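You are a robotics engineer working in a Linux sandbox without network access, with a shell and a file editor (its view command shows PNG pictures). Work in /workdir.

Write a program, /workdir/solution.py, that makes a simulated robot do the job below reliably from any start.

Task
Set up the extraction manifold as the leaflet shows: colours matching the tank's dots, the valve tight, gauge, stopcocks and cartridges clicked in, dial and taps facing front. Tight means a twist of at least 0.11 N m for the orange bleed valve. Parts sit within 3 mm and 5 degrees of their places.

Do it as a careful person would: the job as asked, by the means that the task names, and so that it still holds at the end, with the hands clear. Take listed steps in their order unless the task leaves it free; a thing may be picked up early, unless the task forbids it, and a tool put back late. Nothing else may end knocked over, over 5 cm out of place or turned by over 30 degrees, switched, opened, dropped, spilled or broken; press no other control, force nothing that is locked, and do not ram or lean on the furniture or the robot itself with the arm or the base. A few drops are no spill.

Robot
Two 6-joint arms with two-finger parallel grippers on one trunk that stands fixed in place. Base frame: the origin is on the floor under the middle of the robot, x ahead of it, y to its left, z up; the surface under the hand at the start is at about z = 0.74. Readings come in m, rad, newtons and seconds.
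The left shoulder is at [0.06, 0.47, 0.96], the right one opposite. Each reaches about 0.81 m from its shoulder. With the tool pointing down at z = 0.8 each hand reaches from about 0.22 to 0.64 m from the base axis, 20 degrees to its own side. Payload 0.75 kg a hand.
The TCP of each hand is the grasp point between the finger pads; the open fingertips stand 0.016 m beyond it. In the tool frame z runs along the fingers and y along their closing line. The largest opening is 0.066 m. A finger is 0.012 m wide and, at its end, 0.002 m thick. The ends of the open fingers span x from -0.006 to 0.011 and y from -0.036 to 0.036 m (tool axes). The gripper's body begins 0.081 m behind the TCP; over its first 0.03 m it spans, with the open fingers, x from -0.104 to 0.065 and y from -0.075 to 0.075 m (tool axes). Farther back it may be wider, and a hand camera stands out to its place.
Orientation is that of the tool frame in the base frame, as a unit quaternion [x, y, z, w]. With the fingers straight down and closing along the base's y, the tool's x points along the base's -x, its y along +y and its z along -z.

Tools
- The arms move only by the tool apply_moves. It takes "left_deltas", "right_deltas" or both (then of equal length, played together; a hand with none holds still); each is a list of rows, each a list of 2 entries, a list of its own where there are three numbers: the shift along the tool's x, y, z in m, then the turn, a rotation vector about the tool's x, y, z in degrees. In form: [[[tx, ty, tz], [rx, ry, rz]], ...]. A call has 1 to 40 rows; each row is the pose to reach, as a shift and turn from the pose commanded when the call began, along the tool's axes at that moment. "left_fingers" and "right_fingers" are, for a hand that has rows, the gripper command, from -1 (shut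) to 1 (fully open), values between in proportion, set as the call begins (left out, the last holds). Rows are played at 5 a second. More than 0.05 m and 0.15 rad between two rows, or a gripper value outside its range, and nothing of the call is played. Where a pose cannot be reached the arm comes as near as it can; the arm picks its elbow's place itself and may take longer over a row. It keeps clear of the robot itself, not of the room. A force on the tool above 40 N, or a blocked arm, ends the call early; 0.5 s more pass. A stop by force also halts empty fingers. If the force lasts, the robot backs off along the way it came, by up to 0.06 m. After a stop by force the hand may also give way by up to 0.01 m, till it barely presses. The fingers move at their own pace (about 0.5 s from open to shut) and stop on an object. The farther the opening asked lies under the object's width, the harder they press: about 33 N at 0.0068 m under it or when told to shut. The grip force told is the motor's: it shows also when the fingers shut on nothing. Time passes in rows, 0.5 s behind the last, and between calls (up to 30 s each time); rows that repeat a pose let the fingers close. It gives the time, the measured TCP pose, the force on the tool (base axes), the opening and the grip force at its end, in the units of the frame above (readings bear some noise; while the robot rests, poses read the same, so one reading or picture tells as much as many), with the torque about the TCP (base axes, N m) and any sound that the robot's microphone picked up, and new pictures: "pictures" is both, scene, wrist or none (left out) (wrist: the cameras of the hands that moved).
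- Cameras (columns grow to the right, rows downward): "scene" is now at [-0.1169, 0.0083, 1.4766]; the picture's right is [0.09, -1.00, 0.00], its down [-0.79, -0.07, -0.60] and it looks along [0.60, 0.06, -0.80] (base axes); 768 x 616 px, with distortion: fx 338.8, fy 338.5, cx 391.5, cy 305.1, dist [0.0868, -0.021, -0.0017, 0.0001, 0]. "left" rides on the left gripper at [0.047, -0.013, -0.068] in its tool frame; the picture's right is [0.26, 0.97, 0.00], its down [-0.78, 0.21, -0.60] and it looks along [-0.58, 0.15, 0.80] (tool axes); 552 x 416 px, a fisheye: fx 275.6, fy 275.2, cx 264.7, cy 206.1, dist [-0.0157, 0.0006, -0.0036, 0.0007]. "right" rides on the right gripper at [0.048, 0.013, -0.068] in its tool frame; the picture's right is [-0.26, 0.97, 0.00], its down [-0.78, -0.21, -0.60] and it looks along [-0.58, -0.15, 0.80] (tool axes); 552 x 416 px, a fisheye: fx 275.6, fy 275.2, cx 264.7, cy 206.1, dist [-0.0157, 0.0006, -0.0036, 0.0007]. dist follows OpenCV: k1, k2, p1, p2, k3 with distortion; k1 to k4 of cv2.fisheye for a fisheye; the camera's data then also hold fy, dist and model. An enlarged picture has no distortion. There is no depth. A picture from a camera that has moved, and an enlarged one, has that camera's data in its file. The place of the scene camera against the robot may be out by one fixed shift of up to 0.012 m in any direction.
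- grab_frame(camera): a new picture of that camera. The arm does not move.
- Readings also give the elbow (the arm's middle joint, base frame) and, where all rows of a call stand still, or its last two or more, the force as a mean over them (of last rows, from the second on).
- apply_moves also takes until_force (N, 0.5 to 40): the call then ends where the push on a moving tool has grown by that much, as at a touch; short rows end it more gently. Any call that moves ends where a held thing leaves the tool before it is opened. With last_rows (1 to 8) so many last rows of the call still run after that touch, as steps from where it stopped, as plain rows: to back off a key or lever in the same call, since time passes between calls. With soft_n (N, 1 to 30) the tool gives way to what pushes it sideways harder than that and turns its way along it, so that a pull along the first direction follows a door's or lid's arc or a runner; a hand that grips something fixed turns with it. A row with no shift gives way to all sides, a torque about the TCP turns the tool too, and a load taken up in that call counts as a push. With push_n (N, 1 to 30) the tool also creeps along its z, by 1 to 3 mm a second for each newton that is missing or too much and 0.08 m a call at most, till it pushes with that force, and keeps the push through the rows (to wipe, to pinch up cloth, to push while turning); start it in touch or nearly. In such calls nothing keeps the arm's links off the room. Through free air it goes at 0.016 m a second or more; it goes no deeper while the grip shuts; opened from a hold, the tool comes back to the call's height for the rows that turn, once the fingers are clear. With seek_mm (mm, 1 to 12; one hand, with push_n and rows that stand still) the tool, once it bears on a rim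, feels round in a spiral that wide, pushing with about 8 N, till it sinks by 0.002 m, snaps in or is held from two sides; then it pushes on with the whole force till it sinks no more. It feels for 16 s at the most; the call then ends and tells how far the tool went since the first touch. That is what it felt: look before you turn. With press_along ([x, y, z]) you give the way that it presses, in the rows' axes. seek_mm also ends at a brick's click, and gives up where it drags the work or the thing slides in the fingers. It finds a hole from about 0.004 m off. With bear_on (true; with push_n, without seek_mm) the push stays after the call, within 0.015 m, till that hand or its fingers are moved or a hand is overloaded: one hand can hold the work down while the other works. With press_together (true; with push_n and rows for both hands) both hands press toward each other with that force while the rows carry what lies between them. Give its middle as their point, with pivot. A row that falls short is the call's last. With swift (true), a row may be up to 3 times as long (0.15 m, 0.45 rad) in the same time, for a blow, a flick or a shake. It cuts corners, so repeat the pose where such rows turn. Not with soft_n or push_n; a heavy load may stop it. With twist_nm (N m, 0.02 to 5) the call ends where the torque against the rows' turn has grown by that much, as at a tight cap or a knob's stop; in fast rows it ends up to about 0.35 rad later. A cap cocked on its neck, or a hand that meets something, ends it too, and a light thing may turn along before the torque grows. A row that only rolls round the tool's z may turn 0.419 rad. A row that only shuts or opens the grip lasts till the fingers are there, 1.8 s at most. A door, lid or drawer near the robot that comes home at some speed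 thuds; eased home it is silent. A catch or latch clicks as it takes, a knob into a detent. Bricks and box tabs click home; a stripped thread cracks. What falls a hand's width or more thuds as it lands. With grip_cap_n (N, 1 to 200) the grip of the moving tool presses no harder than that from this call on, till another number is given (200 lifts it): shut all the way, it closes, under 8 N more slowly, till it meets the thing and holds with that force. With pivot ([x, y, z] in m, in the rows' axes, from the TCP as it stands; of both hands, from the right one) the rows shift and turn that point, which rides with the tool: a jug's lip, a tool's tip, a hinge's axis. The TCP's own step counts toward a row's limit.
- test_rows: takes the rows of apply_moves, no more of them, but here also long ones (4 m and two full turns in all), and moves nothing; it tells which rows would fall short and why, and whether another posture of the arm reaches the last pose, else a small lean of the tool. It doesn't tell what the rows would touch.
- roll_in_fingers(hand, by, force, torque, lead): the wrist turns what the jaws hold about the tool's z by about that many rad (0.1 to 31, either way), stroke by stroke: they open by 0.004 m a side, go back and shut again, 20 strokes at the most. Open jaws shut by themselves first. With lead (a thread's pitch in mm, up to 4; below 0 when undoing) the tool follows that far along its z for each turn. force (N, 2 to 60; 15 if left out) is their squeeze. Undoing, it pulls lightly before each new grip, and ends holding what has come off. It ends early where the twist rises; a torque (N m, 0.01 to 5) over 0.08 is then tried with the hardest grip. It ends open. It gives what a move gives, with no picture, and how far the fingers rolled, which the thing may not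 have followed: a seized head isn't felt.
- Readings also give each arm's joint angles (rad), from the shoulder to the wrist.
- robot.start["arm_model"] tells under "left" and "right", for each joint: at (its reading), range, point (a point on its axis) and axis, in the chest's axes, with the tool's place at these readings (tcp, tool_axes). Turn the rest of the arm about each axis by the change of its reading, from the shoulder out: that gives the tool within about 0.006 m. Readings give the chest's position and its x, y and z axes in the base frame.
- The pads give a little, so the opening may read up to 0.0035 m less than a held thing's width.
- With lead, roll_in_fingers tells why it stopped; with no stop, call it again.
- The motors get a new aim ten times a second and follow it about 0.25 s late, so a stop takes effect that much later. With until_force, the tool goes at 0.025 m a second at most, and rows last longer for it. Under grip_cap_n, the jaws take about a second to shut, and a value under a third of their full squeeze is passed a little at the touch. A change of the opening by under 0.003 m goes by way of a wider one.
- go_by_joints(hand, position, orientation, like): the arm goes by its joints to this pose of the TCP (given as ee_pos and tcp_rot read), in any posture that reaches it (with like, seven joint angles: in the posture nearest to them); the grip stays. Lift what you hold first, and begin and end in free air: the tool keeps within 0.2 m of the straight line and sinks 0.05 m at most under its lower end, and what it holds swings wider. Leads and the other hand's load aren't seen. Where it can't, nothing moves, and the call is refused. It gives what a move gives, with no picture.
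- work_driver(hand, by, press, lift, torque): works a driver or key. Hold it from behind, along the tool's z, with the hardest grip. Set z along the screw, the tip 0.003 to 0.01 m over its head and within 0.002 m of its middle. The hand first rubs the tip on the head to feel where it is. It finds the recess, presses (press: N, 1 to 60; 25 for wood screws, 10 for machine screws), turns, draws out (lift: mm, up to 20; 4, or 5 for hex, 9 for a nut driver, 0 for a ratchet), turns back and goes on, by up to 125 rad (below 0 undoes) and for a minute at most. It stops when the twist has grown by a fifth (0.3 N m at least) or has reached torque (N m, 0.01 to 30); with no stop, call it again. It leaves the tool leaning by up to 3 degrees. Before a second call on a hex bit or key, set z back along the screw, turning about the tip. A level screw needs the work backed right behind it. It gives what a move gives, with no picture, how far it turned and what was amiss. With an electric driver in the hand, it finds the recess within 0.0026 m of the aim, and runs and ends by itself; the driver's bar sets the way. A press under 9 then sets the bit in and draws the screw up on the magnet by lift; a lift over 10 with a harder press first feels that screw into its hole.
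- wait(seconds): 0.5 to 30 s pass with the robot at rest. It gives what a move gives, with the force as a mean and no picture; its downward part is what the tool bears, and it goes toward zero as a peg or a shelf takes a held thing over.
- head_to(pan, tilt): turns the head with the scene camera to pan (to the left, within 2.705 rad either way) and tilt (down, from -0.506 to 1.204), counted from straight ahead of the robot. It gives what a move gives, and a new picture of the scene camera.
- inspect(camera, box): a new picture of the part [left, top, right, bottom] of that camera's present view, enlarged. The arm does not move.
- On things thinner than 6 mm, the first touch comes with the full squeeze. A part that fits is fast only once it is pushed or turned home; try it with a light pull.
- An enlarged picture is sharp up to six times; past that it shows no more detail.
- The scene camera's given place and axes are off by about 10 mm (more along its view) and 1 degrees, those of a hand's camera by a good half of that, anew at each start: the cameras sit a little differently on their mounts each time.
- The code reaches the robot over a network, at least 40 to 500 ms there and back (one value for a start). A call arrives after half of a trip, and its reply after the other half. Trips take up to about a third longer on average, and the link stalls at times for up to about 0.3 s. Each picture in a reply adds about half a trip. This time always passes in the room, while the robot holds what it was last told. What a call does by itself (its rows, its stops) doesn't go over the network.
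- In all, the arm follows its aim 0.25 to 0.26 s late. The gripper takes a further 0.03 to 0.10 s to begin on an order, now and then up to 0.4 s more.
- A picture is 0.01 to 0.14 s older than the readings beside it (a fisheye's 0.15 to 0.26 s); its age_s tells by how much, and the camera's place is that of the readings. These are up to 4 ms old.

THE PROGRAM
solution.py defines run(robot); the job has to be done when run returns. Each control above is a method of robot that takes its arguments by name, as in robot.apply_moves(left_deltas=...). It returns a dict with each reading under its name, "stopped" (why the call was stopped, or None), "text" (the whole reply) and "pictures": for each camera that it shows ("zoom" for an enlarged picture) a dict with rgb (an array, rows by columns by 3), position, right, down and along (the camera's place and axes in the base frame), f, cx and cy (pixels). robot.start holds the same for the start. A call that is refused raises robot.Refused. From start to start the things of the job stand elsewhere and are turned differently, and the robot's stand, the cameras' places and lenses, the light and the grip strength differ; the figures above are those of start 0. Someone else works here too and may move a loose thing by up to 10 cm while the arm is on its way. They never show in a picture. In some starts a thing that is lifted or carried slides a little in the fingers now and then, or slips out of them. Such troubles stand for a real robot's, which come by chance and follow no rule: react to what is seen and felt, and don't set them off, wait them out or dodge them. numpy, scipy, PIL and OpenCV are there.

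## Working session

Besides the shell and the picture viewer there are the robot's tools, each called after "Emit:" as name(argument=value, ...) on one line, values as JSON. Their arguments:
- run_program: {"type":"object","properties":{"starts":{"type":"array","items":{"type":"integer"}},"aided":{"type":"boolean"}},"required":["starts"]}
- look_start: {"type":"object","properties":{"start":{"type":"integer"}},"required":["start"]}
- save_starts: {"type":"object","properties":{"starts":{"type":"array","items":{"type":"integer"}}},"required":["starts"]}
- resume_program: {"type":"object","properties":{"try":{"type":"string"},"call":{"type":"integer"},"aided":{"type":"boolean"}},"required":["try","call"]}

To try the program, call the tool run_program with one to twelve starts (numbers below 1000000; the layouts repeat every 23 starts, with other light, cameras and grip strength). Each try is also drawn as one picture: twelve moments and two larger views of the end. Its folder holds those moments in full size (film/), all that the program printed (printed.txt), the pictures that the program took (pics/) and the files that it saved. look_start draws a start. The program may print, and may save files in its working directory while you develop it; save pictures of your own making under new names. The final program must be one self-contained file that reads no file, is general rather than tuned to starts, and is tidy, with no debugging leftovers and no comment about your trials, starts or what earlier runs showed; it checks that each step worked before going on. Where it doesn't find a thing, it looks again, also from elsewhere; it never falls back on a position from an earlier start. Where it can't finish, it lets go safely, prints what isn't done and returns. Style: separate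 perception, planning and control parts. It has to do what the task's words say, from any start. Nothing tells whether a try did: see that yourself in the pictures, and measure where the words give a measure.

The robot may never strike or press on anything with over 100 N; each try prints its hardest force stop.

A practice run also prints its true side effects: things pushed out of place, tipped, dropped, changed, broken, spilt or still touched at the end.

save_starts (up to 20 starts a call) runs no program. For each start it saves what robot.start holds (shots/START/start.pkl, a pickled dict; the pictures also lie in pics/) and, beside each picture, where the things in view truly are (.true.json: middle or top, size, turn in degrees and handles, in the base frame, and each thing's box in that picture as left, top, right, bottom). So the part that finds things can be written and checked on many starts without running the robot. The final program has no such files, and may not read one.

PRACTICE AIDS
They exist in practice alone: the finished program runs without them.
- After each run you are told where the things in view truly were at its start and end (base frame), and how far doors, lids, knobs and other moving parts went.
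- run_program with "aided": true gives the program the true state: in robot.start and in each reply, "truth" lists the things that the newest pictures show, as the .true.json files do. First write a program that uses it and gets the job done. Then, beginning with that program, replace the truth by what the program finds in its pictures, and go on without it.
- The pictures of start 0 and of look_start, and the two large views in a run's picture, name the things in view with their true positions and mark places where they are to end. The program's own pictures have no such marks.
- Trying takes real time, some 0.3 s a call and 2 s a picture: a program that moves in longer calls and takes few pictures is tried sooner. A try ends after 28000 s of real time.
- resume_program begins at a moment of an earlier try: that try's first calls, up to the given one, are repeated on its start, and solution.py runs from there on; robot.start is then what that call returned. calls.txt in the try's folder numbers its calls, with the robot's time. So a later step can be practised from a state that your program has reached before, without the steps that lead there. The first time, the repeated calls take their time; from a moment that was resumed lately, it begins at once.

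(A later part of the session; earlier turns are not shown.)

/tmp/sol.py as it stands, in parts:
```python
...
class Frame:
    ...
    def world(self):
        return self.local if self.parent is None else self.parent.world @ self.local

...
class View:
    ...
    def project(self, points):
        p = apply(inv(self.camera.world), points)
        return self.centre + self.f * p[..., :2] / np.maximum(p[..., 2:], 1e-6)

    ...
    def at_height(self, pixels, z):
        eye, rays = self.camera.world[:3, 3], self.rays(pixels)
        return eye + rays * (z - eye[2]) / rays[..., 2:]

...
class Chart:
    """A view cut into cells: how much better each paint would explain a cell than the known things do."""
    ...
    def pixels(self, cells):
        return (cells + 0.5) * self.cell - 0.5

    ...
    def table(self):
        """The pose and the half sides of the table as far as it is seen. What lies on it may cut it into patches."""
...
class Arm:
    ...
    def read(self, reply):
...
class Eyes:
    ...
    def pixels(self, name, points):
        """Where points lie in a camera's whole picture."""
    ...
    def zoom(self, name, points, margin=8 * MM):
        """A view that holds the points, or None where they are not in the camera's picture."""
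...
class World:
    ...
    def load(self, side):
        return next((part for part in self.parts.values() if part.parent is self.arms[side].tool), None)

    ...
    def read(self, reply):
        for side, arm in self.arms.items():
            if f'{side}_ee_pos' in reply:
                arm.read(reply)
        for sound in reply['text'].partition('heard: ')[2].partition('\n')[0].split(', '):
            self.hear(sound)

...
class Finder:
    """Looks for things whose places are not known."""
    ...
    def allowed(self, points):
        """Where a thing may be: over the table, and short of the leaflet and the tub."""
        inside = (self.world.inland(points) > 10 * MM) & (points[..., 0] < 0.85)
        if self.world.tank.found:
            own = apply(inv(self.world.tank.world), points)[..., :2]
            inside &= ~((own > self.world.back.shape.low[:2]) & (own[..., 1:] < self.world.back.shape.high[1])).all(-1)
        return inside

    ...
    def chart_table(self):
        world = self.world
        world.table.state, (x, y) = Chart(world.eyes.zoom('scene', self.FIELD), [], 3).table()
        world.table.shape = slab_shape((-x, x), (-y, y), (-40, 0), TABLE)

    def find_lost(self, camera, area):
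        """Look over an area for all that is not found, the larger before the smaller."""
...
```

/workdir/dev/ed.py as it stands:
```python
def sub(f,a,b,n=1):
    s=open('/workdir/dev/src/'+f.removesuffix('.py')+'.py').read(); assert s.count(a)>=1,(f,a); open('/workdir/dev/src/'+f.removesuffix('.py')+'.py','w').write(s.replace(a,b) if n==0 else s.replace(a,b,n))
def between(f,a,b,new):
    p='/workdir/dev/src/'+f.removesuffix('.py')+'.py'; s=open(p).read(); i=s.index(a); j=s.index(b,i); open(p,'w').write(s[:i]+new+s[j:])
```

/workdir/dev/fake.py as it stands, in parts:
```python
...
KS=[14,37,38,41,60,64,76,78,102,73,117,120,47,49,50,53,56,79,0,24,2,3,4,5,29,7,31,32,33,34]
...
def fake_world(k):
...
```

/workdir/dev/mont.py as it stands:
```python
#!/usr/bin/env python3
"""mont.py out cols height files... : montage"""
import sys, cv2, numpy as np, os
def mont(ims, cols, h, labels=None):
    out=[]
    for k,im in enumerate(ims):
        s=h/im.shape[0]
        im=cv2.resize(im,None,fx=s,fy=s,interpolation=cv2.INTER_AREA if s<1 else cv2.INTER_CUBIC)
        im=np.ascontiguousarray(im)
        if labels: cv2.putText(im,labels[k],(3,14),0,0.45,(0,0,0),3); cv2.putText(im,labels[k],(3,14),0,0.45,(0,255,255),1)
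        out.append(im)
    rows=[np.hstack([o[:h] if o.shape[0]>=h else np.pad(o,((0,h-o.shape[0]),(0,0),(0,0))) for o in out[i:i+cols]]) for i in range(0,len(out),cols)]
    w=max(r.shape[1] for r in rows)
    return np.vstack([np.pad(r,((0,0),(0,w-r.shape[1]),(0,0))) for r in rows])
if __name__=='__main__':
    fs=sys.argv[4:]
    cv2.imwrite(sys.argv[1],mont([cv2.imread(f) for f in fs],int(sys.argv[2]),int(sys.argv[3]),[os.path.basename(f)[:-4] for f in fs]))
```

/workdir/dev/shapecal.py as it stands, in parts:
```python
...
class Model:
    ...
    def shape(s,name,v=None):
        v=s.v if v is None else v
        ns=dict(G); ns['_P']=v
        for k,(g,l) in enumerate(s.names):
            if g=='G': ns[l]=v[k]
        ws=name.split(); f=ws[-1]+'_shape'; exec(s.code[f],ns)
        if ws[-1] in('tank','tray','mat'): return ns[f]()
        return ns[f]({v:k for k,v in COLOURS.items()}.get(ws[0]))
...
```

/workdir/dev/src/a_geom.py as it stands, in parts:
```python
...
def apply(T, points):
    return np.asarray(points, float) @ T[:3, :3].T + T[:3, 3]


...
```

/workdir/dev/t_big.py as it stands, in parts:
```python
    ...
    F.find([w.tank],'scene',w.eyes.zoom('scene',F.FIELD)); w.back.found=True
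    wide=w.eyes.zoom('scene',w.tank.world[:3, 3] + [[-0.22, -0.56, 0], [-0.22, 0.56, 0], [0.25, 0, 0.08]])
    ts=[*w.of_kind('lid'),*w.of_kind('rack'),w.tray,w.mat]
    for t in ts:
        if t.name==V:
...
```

```bash
cd /workdir; export OPENBLAS_NUM_THREADS=1; V=gauge python3 dev/t_find.py 60 | cut -c1-150; python3 -c "
import pickle;m=pickle.load(open('mosaics/60.pkl','rb'));print(type(m), m.keys() if hasattr(m,'keys') else len(m))"; cat dev/fake.py | head -40; cat dev/src/d_search.py; sed -n 1,60p dev/src/d_fit.py
```

```text
      fit [ 0.602 -0.561  0.757] tilt 63 yaw 30 sup 0.10/67 0
      fit [ 0.602 -0.553  0.757] tilt 63 yaw 0 sup 0.14/69 1
      fit [ 0.623 -0.553  0.757] tilt 63 yaw -165 sup 0.10/62 2
      fit [ 0.594 -0.547  0.77 ] tilt 0 yaw 120 sup 0.16/63 3
    trial [ 0.618 -0.559  0.761] 0
      fit [ 0.868 -0.546  0.756] tilt 63 yaw -165 sup 0.13/46 4
      fit [ 0.84  -0.539  0.77 ] tilt 0 yaw 135 sup 0.09/57 5
      fit [ 0.86  -0.56   0.757] tilt 63 yaw 75 sup 0.18/57 6
      fit [ 0.858 -0.559  0.757] tilt 63 yaw 45 sup 0.06/62 7
    trial [ 0.834 -0.554  0.761] 0
      fit [ 0.646 -0.552  0.756] tilt 63 yaw -165 sup 0.05/56 8
      fit [ 0.617 -0.546  0.77 ] tilt 0 yaw 120 sup 0.10/62 9
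      fit [ 0.633 -0.543  0.77 ] tilt 0 yaw 105 sup 0.09/64 10
      fit [ 0.632 -0.56   0.757] tilt 63 yaw 30 sup 0.06/66 11
    trial [ 0.665 -0.562  0.761] 0
      fit [ 0.856 -0.546  0.756] tilt 63 yaw -165 sup 0.12/43 12
      fit [ 0.821 -0.539  0.77 ] tilt 0 yaw 120 sup 0.14/56 13
      fit [ 0.838 -0.557  0.757] tilt 63 yaw 30 sup 0.09/65 14
      fit [ 0.84  -0.561  0.758] tilt 63 yaw 75 sup 0.19/58 15
    trial [ 0.836 -0.555  0.746] 0
      fit [ 0.603 -0.555  0.757] tilt 63 yaw 0 sup 0.16/67 16
      fit [ 0.602 -0.562  0.757] tilt 63 yaw 30 sup 0.10/67 17
      fit [ 0.596 -0.548  0.77 ] tilt 0 yaw 120 sup 0.14/63 18
      fit [ 0.619 -0.554  0.758] tilt 63 yaw -165 sup 0.16/64 19
    trial [ 0.624 -0.562  0.761] 0
      fit [ 0.602 -0.561  0.757] tilt 63 yaw 30 sup 0.15/68 20
      fit [ 0.602 -0.553  0.757] tilt 63 yaw 0 sup 0.18/68 21
      fit [ 0.596 -0.548  0.77 ] tilt 0 yaw 120 sup 0.16/63 22
      fit [ 0.623 -0.551  0.758] tilt 63 yaw -165 sup 0.07/59 23
    trial [ 0.599 -0.549  0.78 ] 0
      fit [ 0.604 -0.558  0.758] tilt 63 yaw 30 sup 0.14/69 24
      fit [ 0.622 -0.551  0.758] tilt 63 yaw -165 sup 0.12/59 25
      fit [ 0.595 -0.547  0.77 ] tilt 0 yaw 120 sup 0.17/63 26
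      fit [ 0.609 -0.553  0.758] tilt 63 yaw 0 sup 0.11/70 27
    trial [ 0.64  -0.56   0.761] 0
      fit [ 0.663 -0.556  0.756] tilt 63 yaw -165 sup 0.14/58 28
      fit [ 0.631 -0.543  0.77 ] tilt 0 yaw 120 sup 0.16/61 29
      fit [ 0.642 -0.559  0.758] tilt 63 yaw 30 sup 0.09/65 30
      fit [ 0.648 -0.562  0.76 ] tilt 63 yaw 75 sup 0.10/62 31
    trial [ 0.675 -0.556  0.761] 0
== 60 42s pics 28 bias [ 3.  1. -0.] tank 0.99 tray 0.81 mat 0.95 min sup 0.57 gauge [0 0 0 0 0 0 0 0]
  MISSING gauge
<class 'dict'> dict_keys(['start', 'whole', 'tiles', 'truth', 'reply'])
"""Offline scene camera from mosaics."""
exec(open('/workdir/dev/lib.py').read())
KS=[14,37,38,41,60,64,76,78,102,73,117,120,47,49,50,53,56,79,0,24,2,3,4,5,29,7,31,32,33,34]
class FakeRobot:
    class Refused(Exception): pass
    def __init__(s,k):
        m=s.m=pickle.load(open('/workdir/mosaics/%d.pkl'%k,'rb')); s.start=m['start']; s.whole=m['whole']; s.truth=m['truth']; s.n=0
        w=s.whole; s.K=np.array([[w['f'],0,w['cx']-.5],[0,w['fy'],w['cy']-.5],[0,0,1]]); s.F=w['f']*6
        a,b=s.undist([[0,0],[768,616]]); lo=np.array([-1.05,-.62]); hi=np.array([1.05,.62]); s.c=-lo*s.F; size=((hi-lo)*s.F).astype(int)
        fn='/tmp/big%d.npy'%k
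        if os.path.exists(fn): s.big=np.load(fn); return
        Kn=np.array([[s.F,0,s.c[0]],[0,s.F,s.c[1]],[0,0,1]])
        mx,my=cv2.initUndistortRectifyMap(s.K,w['dist'],None,Kn,tuple(size),cv2.CV_32FC1); big=cv2.remap(w['rgb'],mx,my,cv2.INTER_CUBIC)
        for t in m['tiles']:
            im=cv2.imdecode(t['rgb'],1); q=s.F/t['f']; A=np.array([[q,0,s.c[0]-q*(t['cx']-.5)],[0,q,s.c[1]-q*(t['cy']-.5)]])
            mask=np.zeros(im.shape[:2],np.uint8); mask[6:-6,6:-6]=1
            wi=cv2.warpAffine(im,A,tuple(size),flags=cv2.INTER_CUBIC); wm=cv2.warpAffine(mask,A,tuple(size),flags=cv2.INTER_NEAREST)>0; big[wm]=wi[wm]
        s.big=big; np.save(fn,big)
    def undist(s,px): return cv2.undistortPoints(np.array(px,float).reshape(-1,1,2)-.5,s.K,s.whole['dist']).reshape(-1,2)
    def inspect(s,camera,box):
        s.n+=1; l,t,r,b=box; xm,ym=(l+r)/2,(t+b)/2
        p=s.undist([[l,ym],[r,ym],[xm,t],[xm,b]]); lo=np.array([p[0,0],p[2,1]]); hi=np.array([p[1,0],p[3,1]])
        f=min(768/(hi-lo)[0],616/(hi-lo)[1],s.F*1.02); size=((hi-lo)*f).round().astype(int); c=-lo*f
        q=f/s.F; src=s.big if q>.7 else cv2.GaussianBlur(s.big,(0,0),.35/q)
        im=cv2.warpAffine(src,np.array([[q,0,c[0]-.5-q*s.c[0]],[0,q,c[1]-.5-q*s.c[1]]]),tuple(size),flags=cv2.INTER_LINEAR)
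        return dict(text='',pictures=dict(zoom=dict({k:s.whole[k] for k in ('position','right','down','along')},rgb=im,f=f,cx=c[0],cy=c[1])))
def part_of(w,name):
    ws=name.split(); col={v:k for k,v in COLOURS.items()}.get(ws[0]); return w.parts.get((ws[-1],col))
def fake_world(k):
    r=FakeRobot(k); link=Link(r); w=World(link)
    for a in w.arms.values():
        a.joints.angles=a.chain.inverse(pose([0.27,0.42*SIDES[a.side],1.03],leaning(0,0.15))); T=a.chain.forward(a.angles)
        a.read({a.side+'_joint angles':np.insert(a.angles,2,0),a.side+'_ee_pos':T[:3,3],a.side+'_tcp_rot':Rotation.from_matrix(T[:3,:3]).as_quat(),a.side+'_gripper_width':.066})
    w.put(w.camera,camera_pose(r.whole),spread((9,9,18),0.7))
    w.eyes.balances['scene'] = w.eyes.zoom('scene', Finder.FIELD).balance([w.table]); Finder(w).chart_table()
    return r,w


class Chart:
    """A view cut into cells: how much better each paint would explain a cell than the known things do."""

    def __init__(self, view, things, cell):
        self.view = view
        self.size = np.maximum(view.size // cell, 1).astype(int)
        self.cell = view.size / self.size
        self.grid = self.pixels(np.mgrid[:self.size[1], :self.size[0]][::-1].transpose(1, 2, 0))
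        self.rays = view.rays(self.grid)
        self.depth, paint, owner = (each.reshape(self.size[::-1]) for each in view.cast(things, self.grid.reshape(-1, 2)))
        rgb = cv2.resize(view.image, tuple(2 * self.size if cell > 2.5 else self.size), interpolation=cv2.INTER_AREA)
        scores, light = paint_scores(rgb), rgb.max(2) + 0.01
        glare = scores[..., WHITE] * ramp(light, 0.45, 0.55) * ramp((rgb[..., 2] - rgb[..., 0]) / light, 0.07, 0.15)
        scores[..., TABLE] = np.maximum(scores[..., TABLE], glare) * ramp(light, 0.24, 0.33)
        scores[..., WHITE] -= glare
        expected = (paint[..., None] == PAINTS).astype(np.uint8)
        for k in np.flatnonzero(np.bincount(owner[paint == GREY]) > 50):
            board = (owner == k) & (paint == GREY)
            near = np.linalg.norm(view.at_height(self.grid, TABLE_TOP) - things[k].middle(), axis=2) < 0.3
            near = cv2.resize(near.astype(np.uint8), light.shape[::-1]) > 0
            scores[near] = self.by_shade(scores[near], light[near] / np.median(cv2.resize(light, tuple(self.size))[board]))
            holders = view.camera.world[2, 3] + self.rays[..., 2] * self.depth > TABLE_TOP + BOARD + MM
            expected[board & holders, GLOSSY] = 1
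        scores[..., VAGUE] = 1 - scores[..., RED:ORANGE + 1].max(2, keepdims=True)
        self.scores = cv2.resize(scores, tuple(self.size), interpolation=cv2.INTER_AREA)
        explained = np.einsum('yxp,yxp->yx', self.scores, cv2.dilate(expected, np.ones((3, 3), np.uint8)))
        rim = np.ones((2 * math.ceil(0.02 * view.f / self.cell[0]) + 1,) * 2, np.uint8)
        explained += self.scores[..., ROBOT] * cv2.dilate(expected[..., ROBOT], rim)
        self.gains = (self.scores.transpose(2, 0, 1) - np.minimum(explained, 1)) * np.isfinite(self.depth)
        self.gains[BRASS] = np.maximum(self.gains[BRASS], self.scores[..., GLOSSY] - 1)
        self.gains[GLOSSY] = 0.6 * np.maximum(self.gains[GLOSSY], self.scores[..., GREY] - 1)

    @staticmethod
    def by_shade(scores, shade):
        """Round a grey board, white and black are told by how much lighter or darker than the board they are."""
        bright, dark = ramp(shade, 1.1, 1.28), ramp(shade, 0.88, 0.68)
        scores[:, WHITE] = np.maximum(scores[:, WHITE], bright * scores[:, GREY])
        scores[:, BLACK] = scores[:, GLOSSY] * ramp(shade, 0.62, 0.38)
        scores[:, GLOSSY] *= 0.3 + 0.7 * dark
        scores[:, GREY] *= 1 - 0.9 * np.maximum(bright, dark)
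        return scores

    def pixels(self, cells):
        return (cells + 0.5) * self.cell - 0.5

    def span(self, length, point):
        """How many cells a length covers at a point."""
        return length * self.view.f / self.cell[0] / norm(point - self.view.camera.world[:3, 3])

    def table(self):
        """The pose and the half sides of the table as far as it is seen. What lies on it may cut it into patches."""
        blue = cv2.morphologyEx((self.scores[..., TABLE] > 0.6).astype(np.uint8), cv2.MORPH_OPEN, np.ones((3, 3), np.uint8))
        patches = cv2.findContours(blue, cv2.RETR_EXTERNAL, cv2.CHAIN_APPROX_SIMPLE)[0]
        least = 0.04 * max(map(cv2.contourArea, patches))
        outline = np.vstack([patch[:, 0] for patch in patches if cv2.contourArea(patch) > least])
        points = self.view.at_height(self.pixels(outline), TABLE_TOP)
        middle, sides, turn = cv2.minAreaRect((points[:, :2] / MM).astype(np.float32))
        return pose(np.r_[np.multiply(middle, MM), TABLE_TOP], rot_z(turn * DEG)), np.divide(sides, 2)

    def spots(self, thing, allowed):
        """Pixels round which much of the thing's main paint is unexplained, the best first."""
        gain = np.maximum(self.gains[thing.paint], 0) * (self.rays[..., 2] < -0.2)
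        some = gain > 0.05
        floor = self.view.at_height(self.grid[some], TABLE_TOP + thing.shape.middle[2])
        inside = allowed(floor)
        if not inside.any():
            return []
        gain[some] *= inside
        reach = self.span(thing.shape.reach, np.median(floor[inside], axis=0))
        heat, found = cv2.GaussianBlur(gain, (0, 0), max(0.25 * reach, 0.7)), []
        least = max(0.05, 0.15 * heat.max())
        while len(found) < 10 and heat.max() > least:
            cell = cv2.minMaxLoc(heat)[3]
            cv2.circle(heat, cell, math.ceil(0.8 * reach), 0, -1)
            found.append(self.pixels(np.array(cell)))
        return found

    def rate(self, thing, place, slide=0.0):
        """How much a thing at this place, or slid by so much, explains: in all, as a share of itself; and the place."""
        camera, shape, middle = self.view.camera.world, thing.shape, apply(place, thing.shape.middle)
        if (middle - camera[:3, 3]) @ camera[:3, 2] < 0.02:
            return 0.0, 0.0, place
        halo, steps = (math.ceil(self.span(length, middle)) for length in (2 * MM + 0.04 * shape.reach, slide))
        pixels = self.view.project(np.vstack([middle, apply(place, shape.hull)]))
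        low = np.clip(np.floor(pixels.min(0) / self.cell) - halo - 1, 0, self.size).astype(int)
        high = np.clip(np.ceil(pixels.max(0) / self.cell) + halo + 1, 0, self.size).astype(int)
        if (high - low < 3).any():
            return 0.0, 0.0, place
        window = np.s_[low[1]:high[1], low[0]:high[0]]
        depth, paint = shape.cast(apply(inv(place), camera[:3, 3]), self.rays[window].reshape(-1, 3) @ place[:3, :3])
        depth, paint = depth.reshape(high[1] - low[1], -1), paint.reshape(high[1] - low[1], -1)
        body = np.isfinite(depth).astype(np.uint8)
        ring = cv2.dilate(body, np.ones((2 * halo + 3,) * 2, np.uint8)) - cv2.dilate(body, np.ones((3, 3), np.uint8))
        paint[(body == 0) | (paint == HOLE) | ((depth > self.depth[window] + 2 * MM) & (steps <= 2))] = UNKNOWN
        first, last = np.maximum(low - steps, 0), np.minimum(high + steps, self.size)
        around = np.s_[first[1]:last[1], first[0]:last[0]]
        unhidden = self.depth[around] > norm(middle - camera[:3, 3]) - shape.reach
        total = -cv2.matchTemplate(np.maximum(self.gains[thing.paint][around], 0) * unhidden, ring.astype(np.float32), cv2.TM_CCORR)
        areas = np.bincount(paint.ravel(), minlength=len(PAINTS)) * (PAINTS != UNKNOWN)
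        weights = np.where(np.isin(PAINTS, list(COLOURS)) & thing.bulky, 4.0, 1.0)
        for each in np.flatnonzero(areas):
            mask = (paint == each).astype(np.float32)
            total += weights[each] * cv2.matchTemplate(self.gains[each][around] * unhidden, mask, cv2.TM_CCORR)
        _, best, _, at = cv2.minMaxLoc(total)
        moved = self.view.at_height(pixels[0] + (first + at - low) * self.cell, middle[2]) - middle
        return best, best / (areas @ weights + 10), shifted(place, moved if steps else 0)


# ======================================================================================
# Perception: fitting shapes to pictures
# ======================================================================================


def ramp(value, low, high):
    return np.clip((value - low) / (high - low), 0, 1)


def paint_scores(rgb, slack=1.0):
    """How much each pixel (0 to 1) looks like each paint, which is the last index. With slack, paler and darker ones do too."""
    hsv = cv2.cvtColor(np.ascontiguousarray(rgb, np.float32), cv2.COLOR_RGB2HSV)
    hue, sat, val = hsv[..., 0], hsv[..., 1], hsv[..., 2]
    vivid, bright = sat * slack, val * slack

    def hue_near(middle, sure, possible):
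        return ramp(np.abs((hue - middle + 180) % 360 - 180), possible, sure)

    lit = ramp(bright, 0.10, 0.18)
    out = np.empty(hue.shape + PAINTS.shape, np.float32)
    out[..., UNKNOWN] = out[..., HOLE] = out[..., GLASS] = 1
    out[..., RED] = hue_near(356, 11, 19) * ramp(vivid, 0.3, 0.5) * lit
    out[..., ORANGE] = hue_near(21, 8, 15) * ramp(vivid, 0.35, 0.55) * lit
    out[..., LIT_ORANGE] = hue_near(21, 10, 17) * ramp(vivid, 0.15, 0.3) * lit
    out[..., YELLOW] = hue_near(46, 9, 16) * ramp(vivid, 0.3, 0.5) * lit
    out[..., BRASS] = hue_near(42, 13, 22) * ramp(vivid, 0.3, 0.5) * ramp(bright, 0.06, 0.14)
    out[..., GREEN] = hue_near(135, 20, 33) * ramp(vivid, 0.25, 0.45) * lit
    out[..., BLUE] = hue_near(225, 10, 17) * ramp(sat, 0.25, 0.55) * lit
    out[..., WHITE] = ramp(sat, 0.32, 0.2) * ramp(bright, 0.35, 0.6)
    out[..., BLACK] = out[..., ROBOT] = ramp(val, 0.42, 0.24) * ramp(sat * val, 0.14, 0.07)
    out[..., GLOSSY] = ramp(val, 0.6, 0.4) * ramp(sat * val, 0.14, 0.07)
    out[..., GREY] = ramp(sat, 0.32, 0.2) * ramp(val, 0.68, 0.55) * ramp(bright, 0.08, 0.16)
    out[..., MINT] = np.maximum(hue_near(140, 40, 65) * ramp(sat, 0.4, 0.28), ramp(sat, 0.2, 0.1)) * ramp(bright * slack, 0.35, 0.5)
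    out[..., TABLE] = hue_near(209, 14, 25) * ramp(vivid, 0.12, 0.22) * ramp(sat, 0.68, 0.55)
    return out


def spread(shift, turn):
    """A pose's covariance from the deviations of its shift (mm) and its turn (degrees), each one number or three."""
    return np.diag(np.r_[np.broadcast_to(shift, 3) * MM, np.broadcast_to(turn, 3) * DEG] ** 2)


class Frame:
    """A pose that rides on a parent. A thing is a frame with a shape."""

    def __init__(self, local=None, parent=None, shape=None):
        self.state = np.eye(4) if local is None else local.copy()
        self.parent, self.shape = parent, shape

    @property
    def local(self):
        return self.state

    @property
    def world(self):
        return self.local if self.parent is None else self.parent.world @ self.local

    def line(self):
```

View /tmp/m.png

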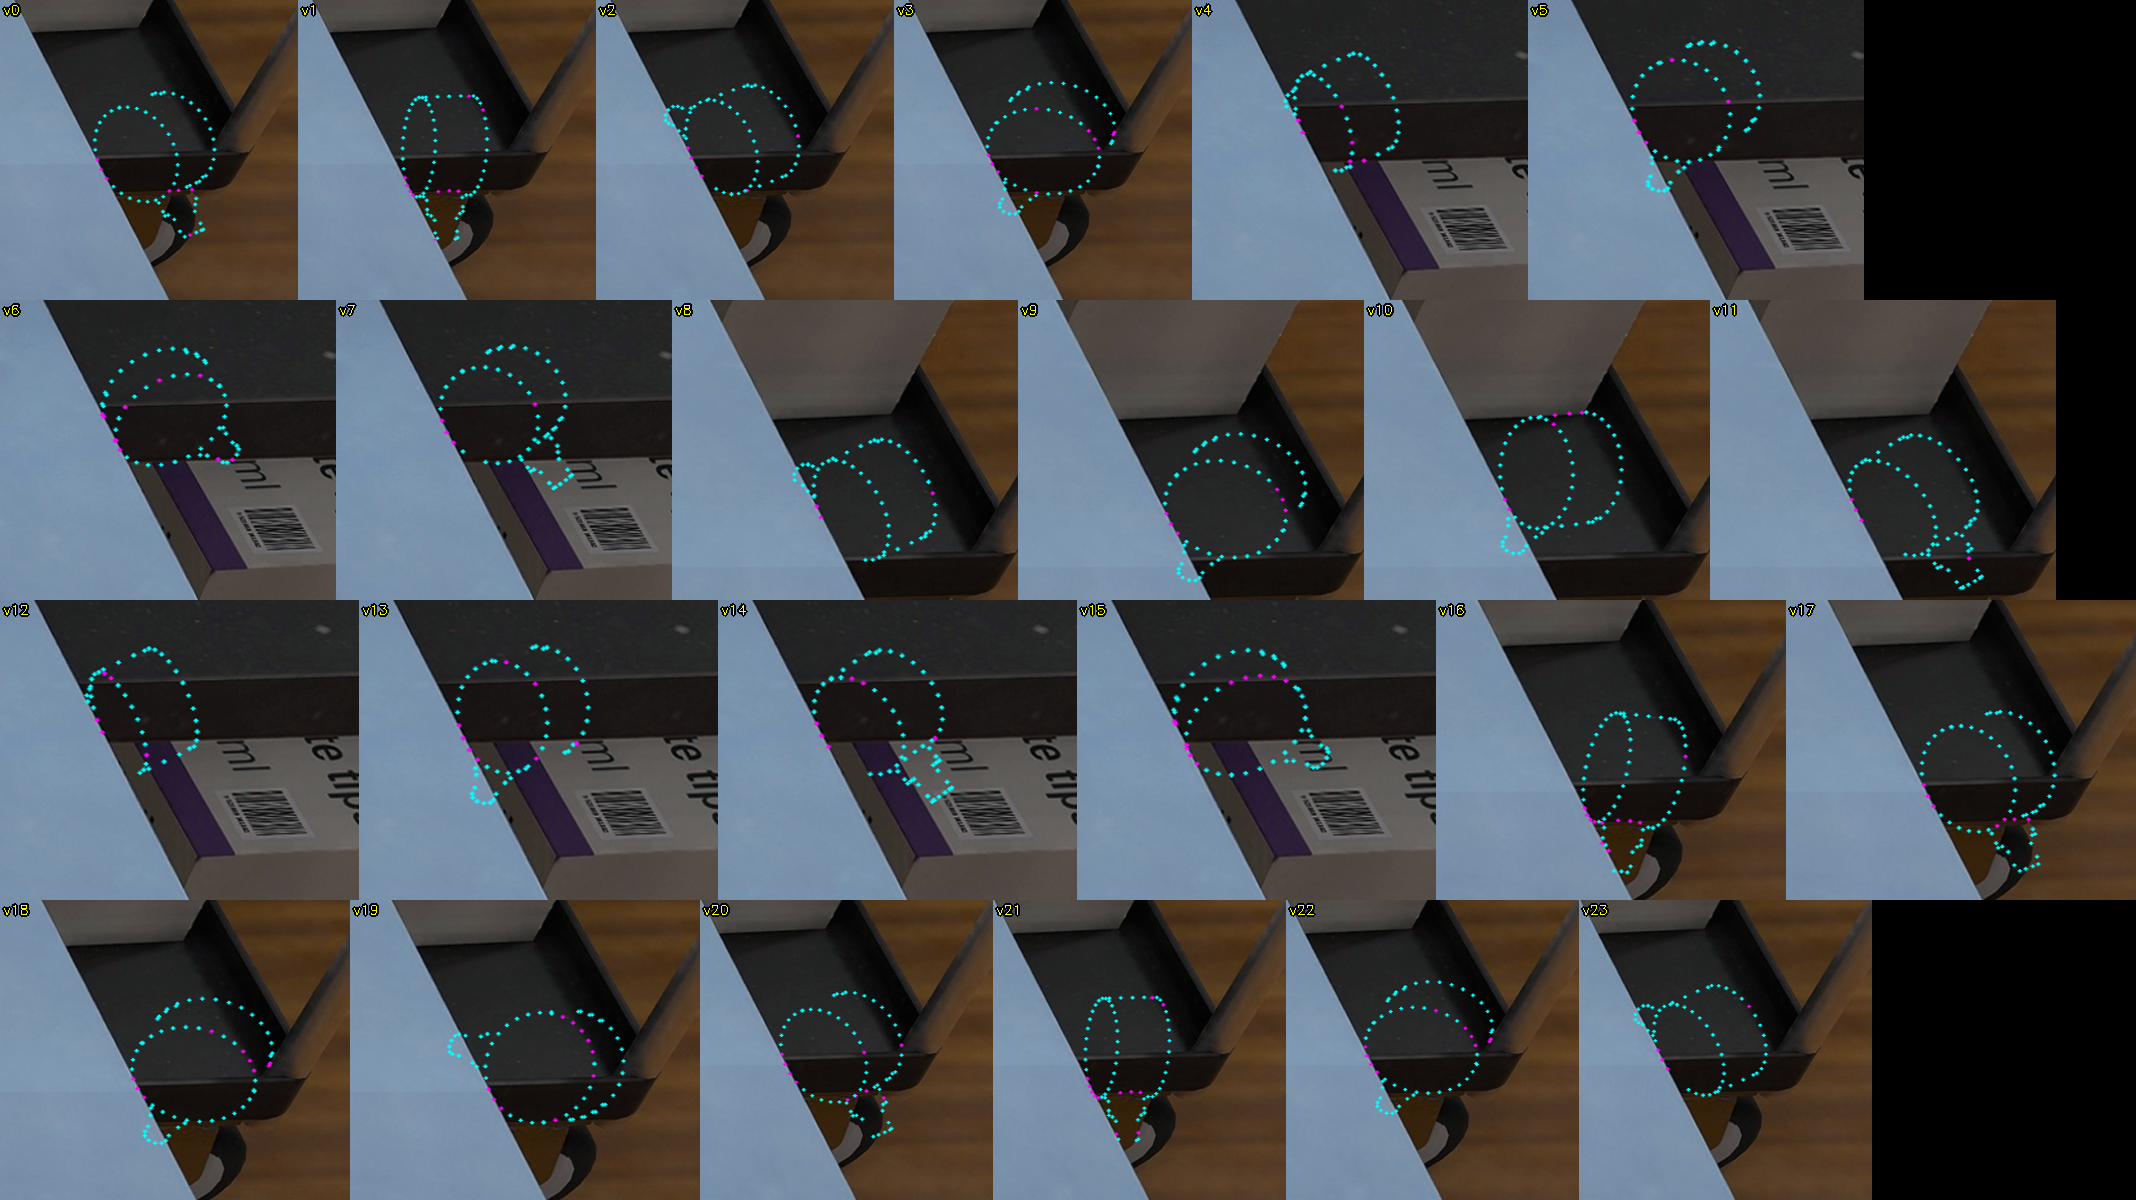

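```bash
cd /workdir; export OPENBLAS_NUM_THREADS=1; cat > dev/t_table.py <<'E'
exec(open('/workdir/dev/fake.py').read())
ims=[]
for k in [int(a) for a in sys.argv[1:]] or KS:
    r,w=fake_world(k); v=w.eyes.zoom('scene',Finder.FIELD); c=Chart(v,[],3)
    im=(v.image*255).clip(0,255).astype(np.uint8)[...,::-1].copy()
    blue=cv2.morphologyEx((c.scores[...,TABLE]>0.6).astype(np.uint8),cv2.MORPH_OPEN,np.ones((3,3),np.uint8))
    for p in cv2.findContours(blue,cv2.RETR_EXTERNAL,cv2.CHAIN_APPROX_SIMPLE)[0]: cv2.polylines(im,[c.pixels(p[:,0]).astype(np.int32)],True,(0,255,0),1)
    h=w.table.shape.high; cs=np.array([[-1,-1],[1,-1],[1,1],[-1,1],[-1,-1]])*h[:2]
    pts=np.vstack([np.linspace(a,b,20) for a,b in zip(cs,cs[1:])]); P=v.project(apply(w.table.world,np.c_[pts,np.zeros(len(pts))]))
    cv2.polylines(im,[P.astype(np.int32)],True,(0,0,255),1)
    print(k,w.table.world[:2,3].round(3),(2*h[:2]).round(3),'yaw %.1f'%(math.atan2(w.table.world[1,0],w.table.world[0,0])/DEG)); cv2.imwrite('/tmp/t%d.png'%k,im); ims.append('/tmp/t%d.png'%k)
os.system('python3 /workdir/dev/mont.py /tmp/m.png 2 420 '+' '.join(ims[:6]))
E
python3 dev/t_table.py
```

```text
14 [0.61  0.053] [1.246 0.69 ] yaw 89.6
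37 [0.615 0.056] [0.672 1.245] yaw 0.0
38 [0.634 0.027] [1.239 0.635] yaw 90.0
41 [0.63  0.066] [0.645 1.226] yaw 0.1
60 [0.608 0.04 ] [0.696 1.243] yaw 0.5
64 [0.624 0.055] [0.649 1.229] yaw 0.0
76 [0.579 0.073] [1.22  0.739] yaw 90.0
78 [ 0.602 -0.008] [1.213 0.706] yaw 89.7
102 [ 0.607 -0.034] [0.696 1.213] yaw 0.4
73 [0.612 0.014] [0.672 1.225] yaw 0.1
117 [0.626 0.092] [1.251 0.666] yaw 89.2
120 [ 0.634 -0.043] [0.634 1.209] yaw 0.1
47 [ 0.605 -0.083] [1.24  0.683] yaw 90.0
49 [ 0.586 -0.089] [1.226 0.732] yaw 89.7
50 [0.608 0.004] [1.208 0.697] yaw 89.2
53 [0.587 0.025] [1.233 0.724] yaw 90.0
56 [ 0.617 -0.08 ] [1.27  0.679] yaw 89.2
79 [ 0.603 -0.044] [1.247 0.691] yaw 90.0
0 [0.586 0.054] [1.207 0.724] yaw 90.0
24 [ 0.599 -0.093] [1.241 0.708] yaw 89.9
2 [0.616 0.1  ] [1.224 0.691] yaw 89.3
3 [ 0.59  -0.081] [0.747 1.259] yaw 1.1
4 [0.616 0.023] [1.209 0.674] yaw 89.8
5 [ 0.641 -0.048] [1.211 0.63 ] yaw 89.2
29 [0.586 0.044] [1.252 0.732] yaw 89.9
7 [0.581 0.058] [1.211 0.743] yaw 89.9
31 [ 0.601 -0.024] [0.683 1.209] yaw 0.5
32 [ 0.612 -0.018] [1.234 0.685] yaw 89.5
33 [ 0.613 -0.058] [1.215 0.669] yaw 89.9
34 [ 0.631 -0.093] [1.23  0.634] yaw 90.0
```

View /tmp/m.png

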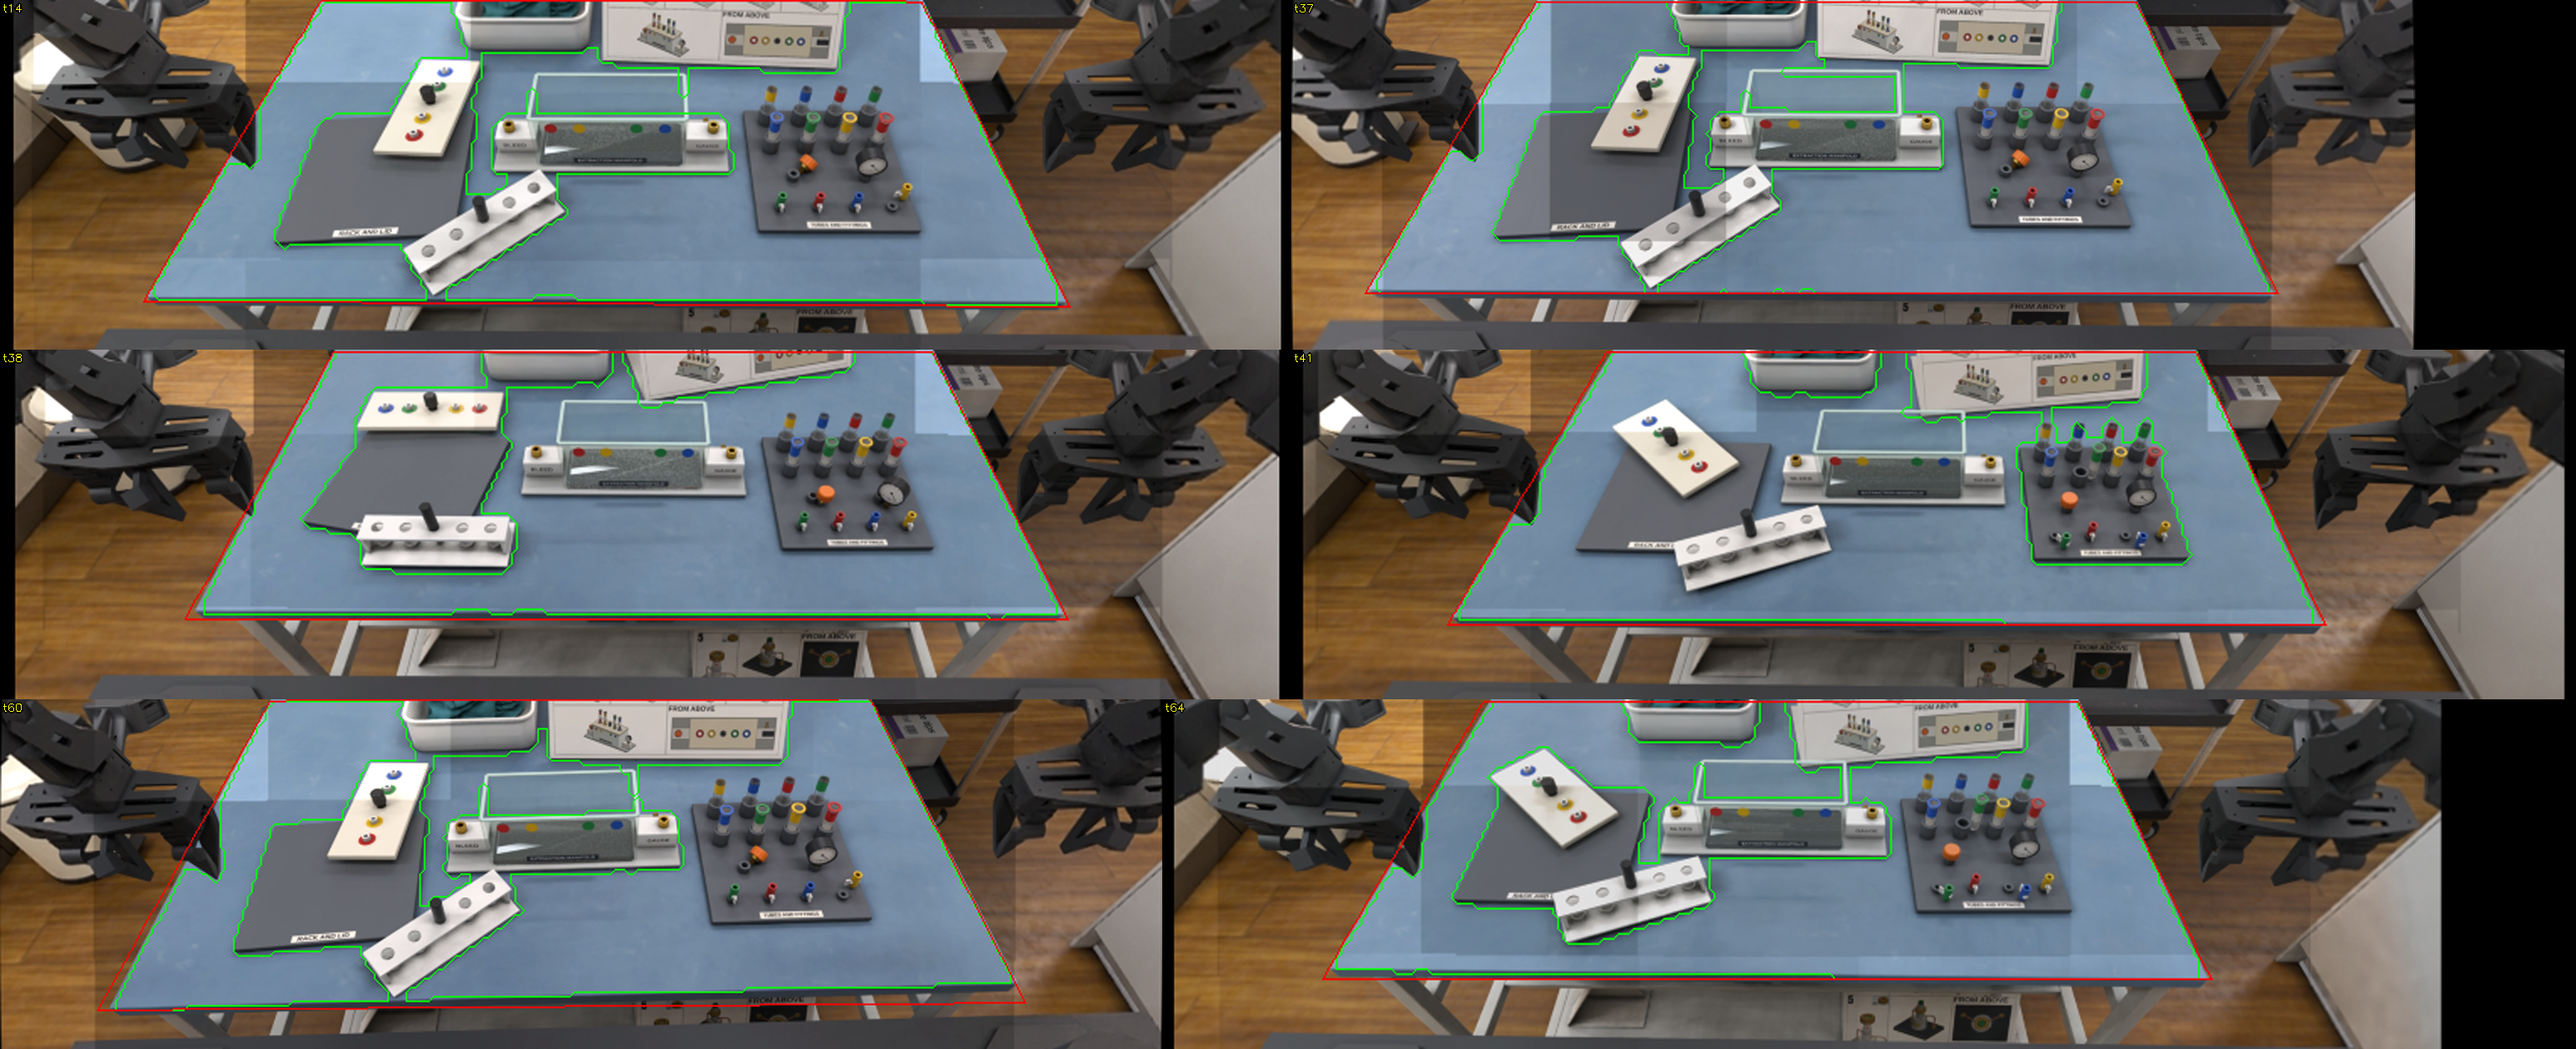

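```bash
cd /workdir; export OPENBLAS_NUM_THREADS=1; cat > /tmp/e2.py <<'E'
from ed import *
sub('f_zfind', """[0.25, 0, 0.08]])
        self.find_lost('scene', self.FIELD)""", """[0.25, 0, 0.08]])
        self.chart_table()
        self.find_lost('scene', self.FIELD)""")
sub('d_search', """        inside = allowed(floor)
""", """        inside = allowed(floor) & allowed(self.view.at_height(self.grid[some], TABLE_TOP))
""")
E
PYTHONPATH=dev python3 /tmp/e2.py; cat dev/src/e2_eyes.py; (python3 dev/t_find.py 60 76 > /tmp/f1.txt 2>&1 &  python3 dev/t_find.py 14 49 > /tmp/f2.txt 2>&1; wait); cat /tmp/f1.txt /tmp/f2.txt
```

```text
class Eyes:
    """Takes enlarged pictures of places."""

    def __init__(self, link, cameras):
        self.link, self.cameras = link, cameras
        self.lenses = dict(link.robot.start['pictures'])
        self.balances = {name: np.ones(3) for name in cameras}

    def pixels(self, name, points):
        """Where points lie in a camera's whole picture."""
        lens, p = self.lenses[name], apply(inv(self.cameras[name].world), points)
        off = np.maximum(np.hypot(p[:, 0], p[:, 1]), 1e-9)
        angle, k = np.arctan2(off, p[:, 2]), lens['dist']
        if lens['model'] == 'fisheye':
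            out = angle * (1 + k[0] * angle ** 2 + k[1] * angle ** 4)
        else:
            out = np.tan(np.minimum(angle, 1.05))
            out = out * (1 + k[0] * out ** 2 + k[1] * out ** 4)
        return [lens['cx'], lens['cy']] + lens['f'] * p[:, :2] * (out / off)[:, None]

    def zoom(self, name, points, margin=8 * MM):
        """A view that holds the points, or None where they are not in the camera's picture."""
        camera, lens = self.cameras[name], self.lenses[name]
        size = np.array(lens['rgb'].shape[1::-1])
        pixels = self.pixels(name, points)
        pad = lens['f'] * margin / np.linalg.norm(points - camera.world[:3, 3], axis=1).min()
        low, high = np.maximum(pixels.min(0) - pad, 0), np.minimum(pixels.max(0) + pad, size)
        if (high - low < 4).any():
            return None
        half = np.maximum((high - low) / 2, size.min() / 12)
        for picture in (picture for taker, width, picture in self.link.shots if taker == name and width < 2.3 * half.max()):
            view = View(picture, camera, self.balances[name])
            if view.holds(view.project(points), pad * view.f / lens['f']).all():
                return view.crop(points, margin)
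        middle = np.clip((low + high) / 2, half, size - half)
        box = [int(v) for v in np.r_[middle - half, middle + half]]
        return View(self.link.picture(name, box), camera, self.balances[name]).crop(points, margin)
== 60 46s pics 25 bias [26. -0. -1.] tank 0.99 tray 0.76 mat 0.97 min sup 0.57 gauge [  0.   0.   0. 583. 583.]
== 76 42s pics 20 bias [16. -8. -1.] tank 0.99 tray 0.82 mat 0.96 min sup 0.82 gauge [500.   0. 500.]
== 14 44s pics 24 bias [14.  3. -1.] tank 0.93 tray 0.81 mat 0.96 min sup 0.77 gauge [535.   0.   0.   0. 535.]
== 49 41s pics 24 bias [12.  1. -0.] tank 0.98 tray 0.65 mat 0.91 min sup 0.76 gauge [770.   0.   0.   0. 770.]
```

```bash
cd /workdir; awk 'length>130{print FILENAME":"FNR":"$0}' dev/src/*.py | sed 's/dev.src.//'
```

```text
d_fit.py:35:    out[..., MINT] = np.maximum(hue_near(140, 40, 65) * ramp(sat, 0.4, 0.28), ramp(sat, 0.2, 0.1)) * ramp(bright * slack, 0.35, 0.5)
d_fit.py:309:            found = found * maps[np.clip(at[..., 1], 0, maps.shape[0] - 1), np.clip(at[..., 0], 0, maps.shape[1] - 1), wanted[side]]
d_fit.py:409:        found = [e.matched[(e.owner == e.targets.index(thing)) & (e.matched | ~e.shaded)] for e in self.edges if thing in e.targets]
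d_search.py:100:        total = -cv2.matchTemplate(np.maximum(self.gains[thing.paint][around], 0) * unhidden, ring.astype(np.float32), cv2.TM_CCORR)
f_world.py:94:        return self.tray.found and np.linalg.norm(apply(self.tray.world, self.tray.shape.base) - place[:3, 3], axis=1).min() < 4 * MM
f_world.py:122:        """A snap is the part in work clicking in, or else its mate. A pop is the nearest part coming loose, likeliest a stopcock."""
g_plan.py:159:        ring = np.array([(r * math.cos(a), r * math.sin(a), 5 * MM) for r in (0, 0.02, 0.045) for a in np.arange(8) * math.pi / 4])
g_plan.py:209:            grasps, widths, prices = np.r_[grasps, [inv(part.local)]], np.r_[widths, world.arms[holder].width + PAD_GIVE], np.r_[prices, 0]
h_hand.py:89:        ways = np.array(list(itertools.product(*[[np.sign(n)] if abs(n) > least else [-1, 1] for n, least in zip(need, self.LEAST)])))
i_job.py:94:        near = [thing for thing in ([world.mat, *world.of_kind('rack'), *world.of_kind('lid')] if s > 0 else [world.tray]) if thing.found]
i_job.py:137:        near = [thing for thing in (world.tank, world.tray) if thing.found and Obstacles([thing]).gaps(part.points()).min() < 15 * MM]
i_job.py:260:        elif self.lower(hand, tool_at, spot.drop) > (min(4 * MM, 0.4 * (part.kind.depth - spot.drop)) if spot.carrier else 10 * MM):
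```

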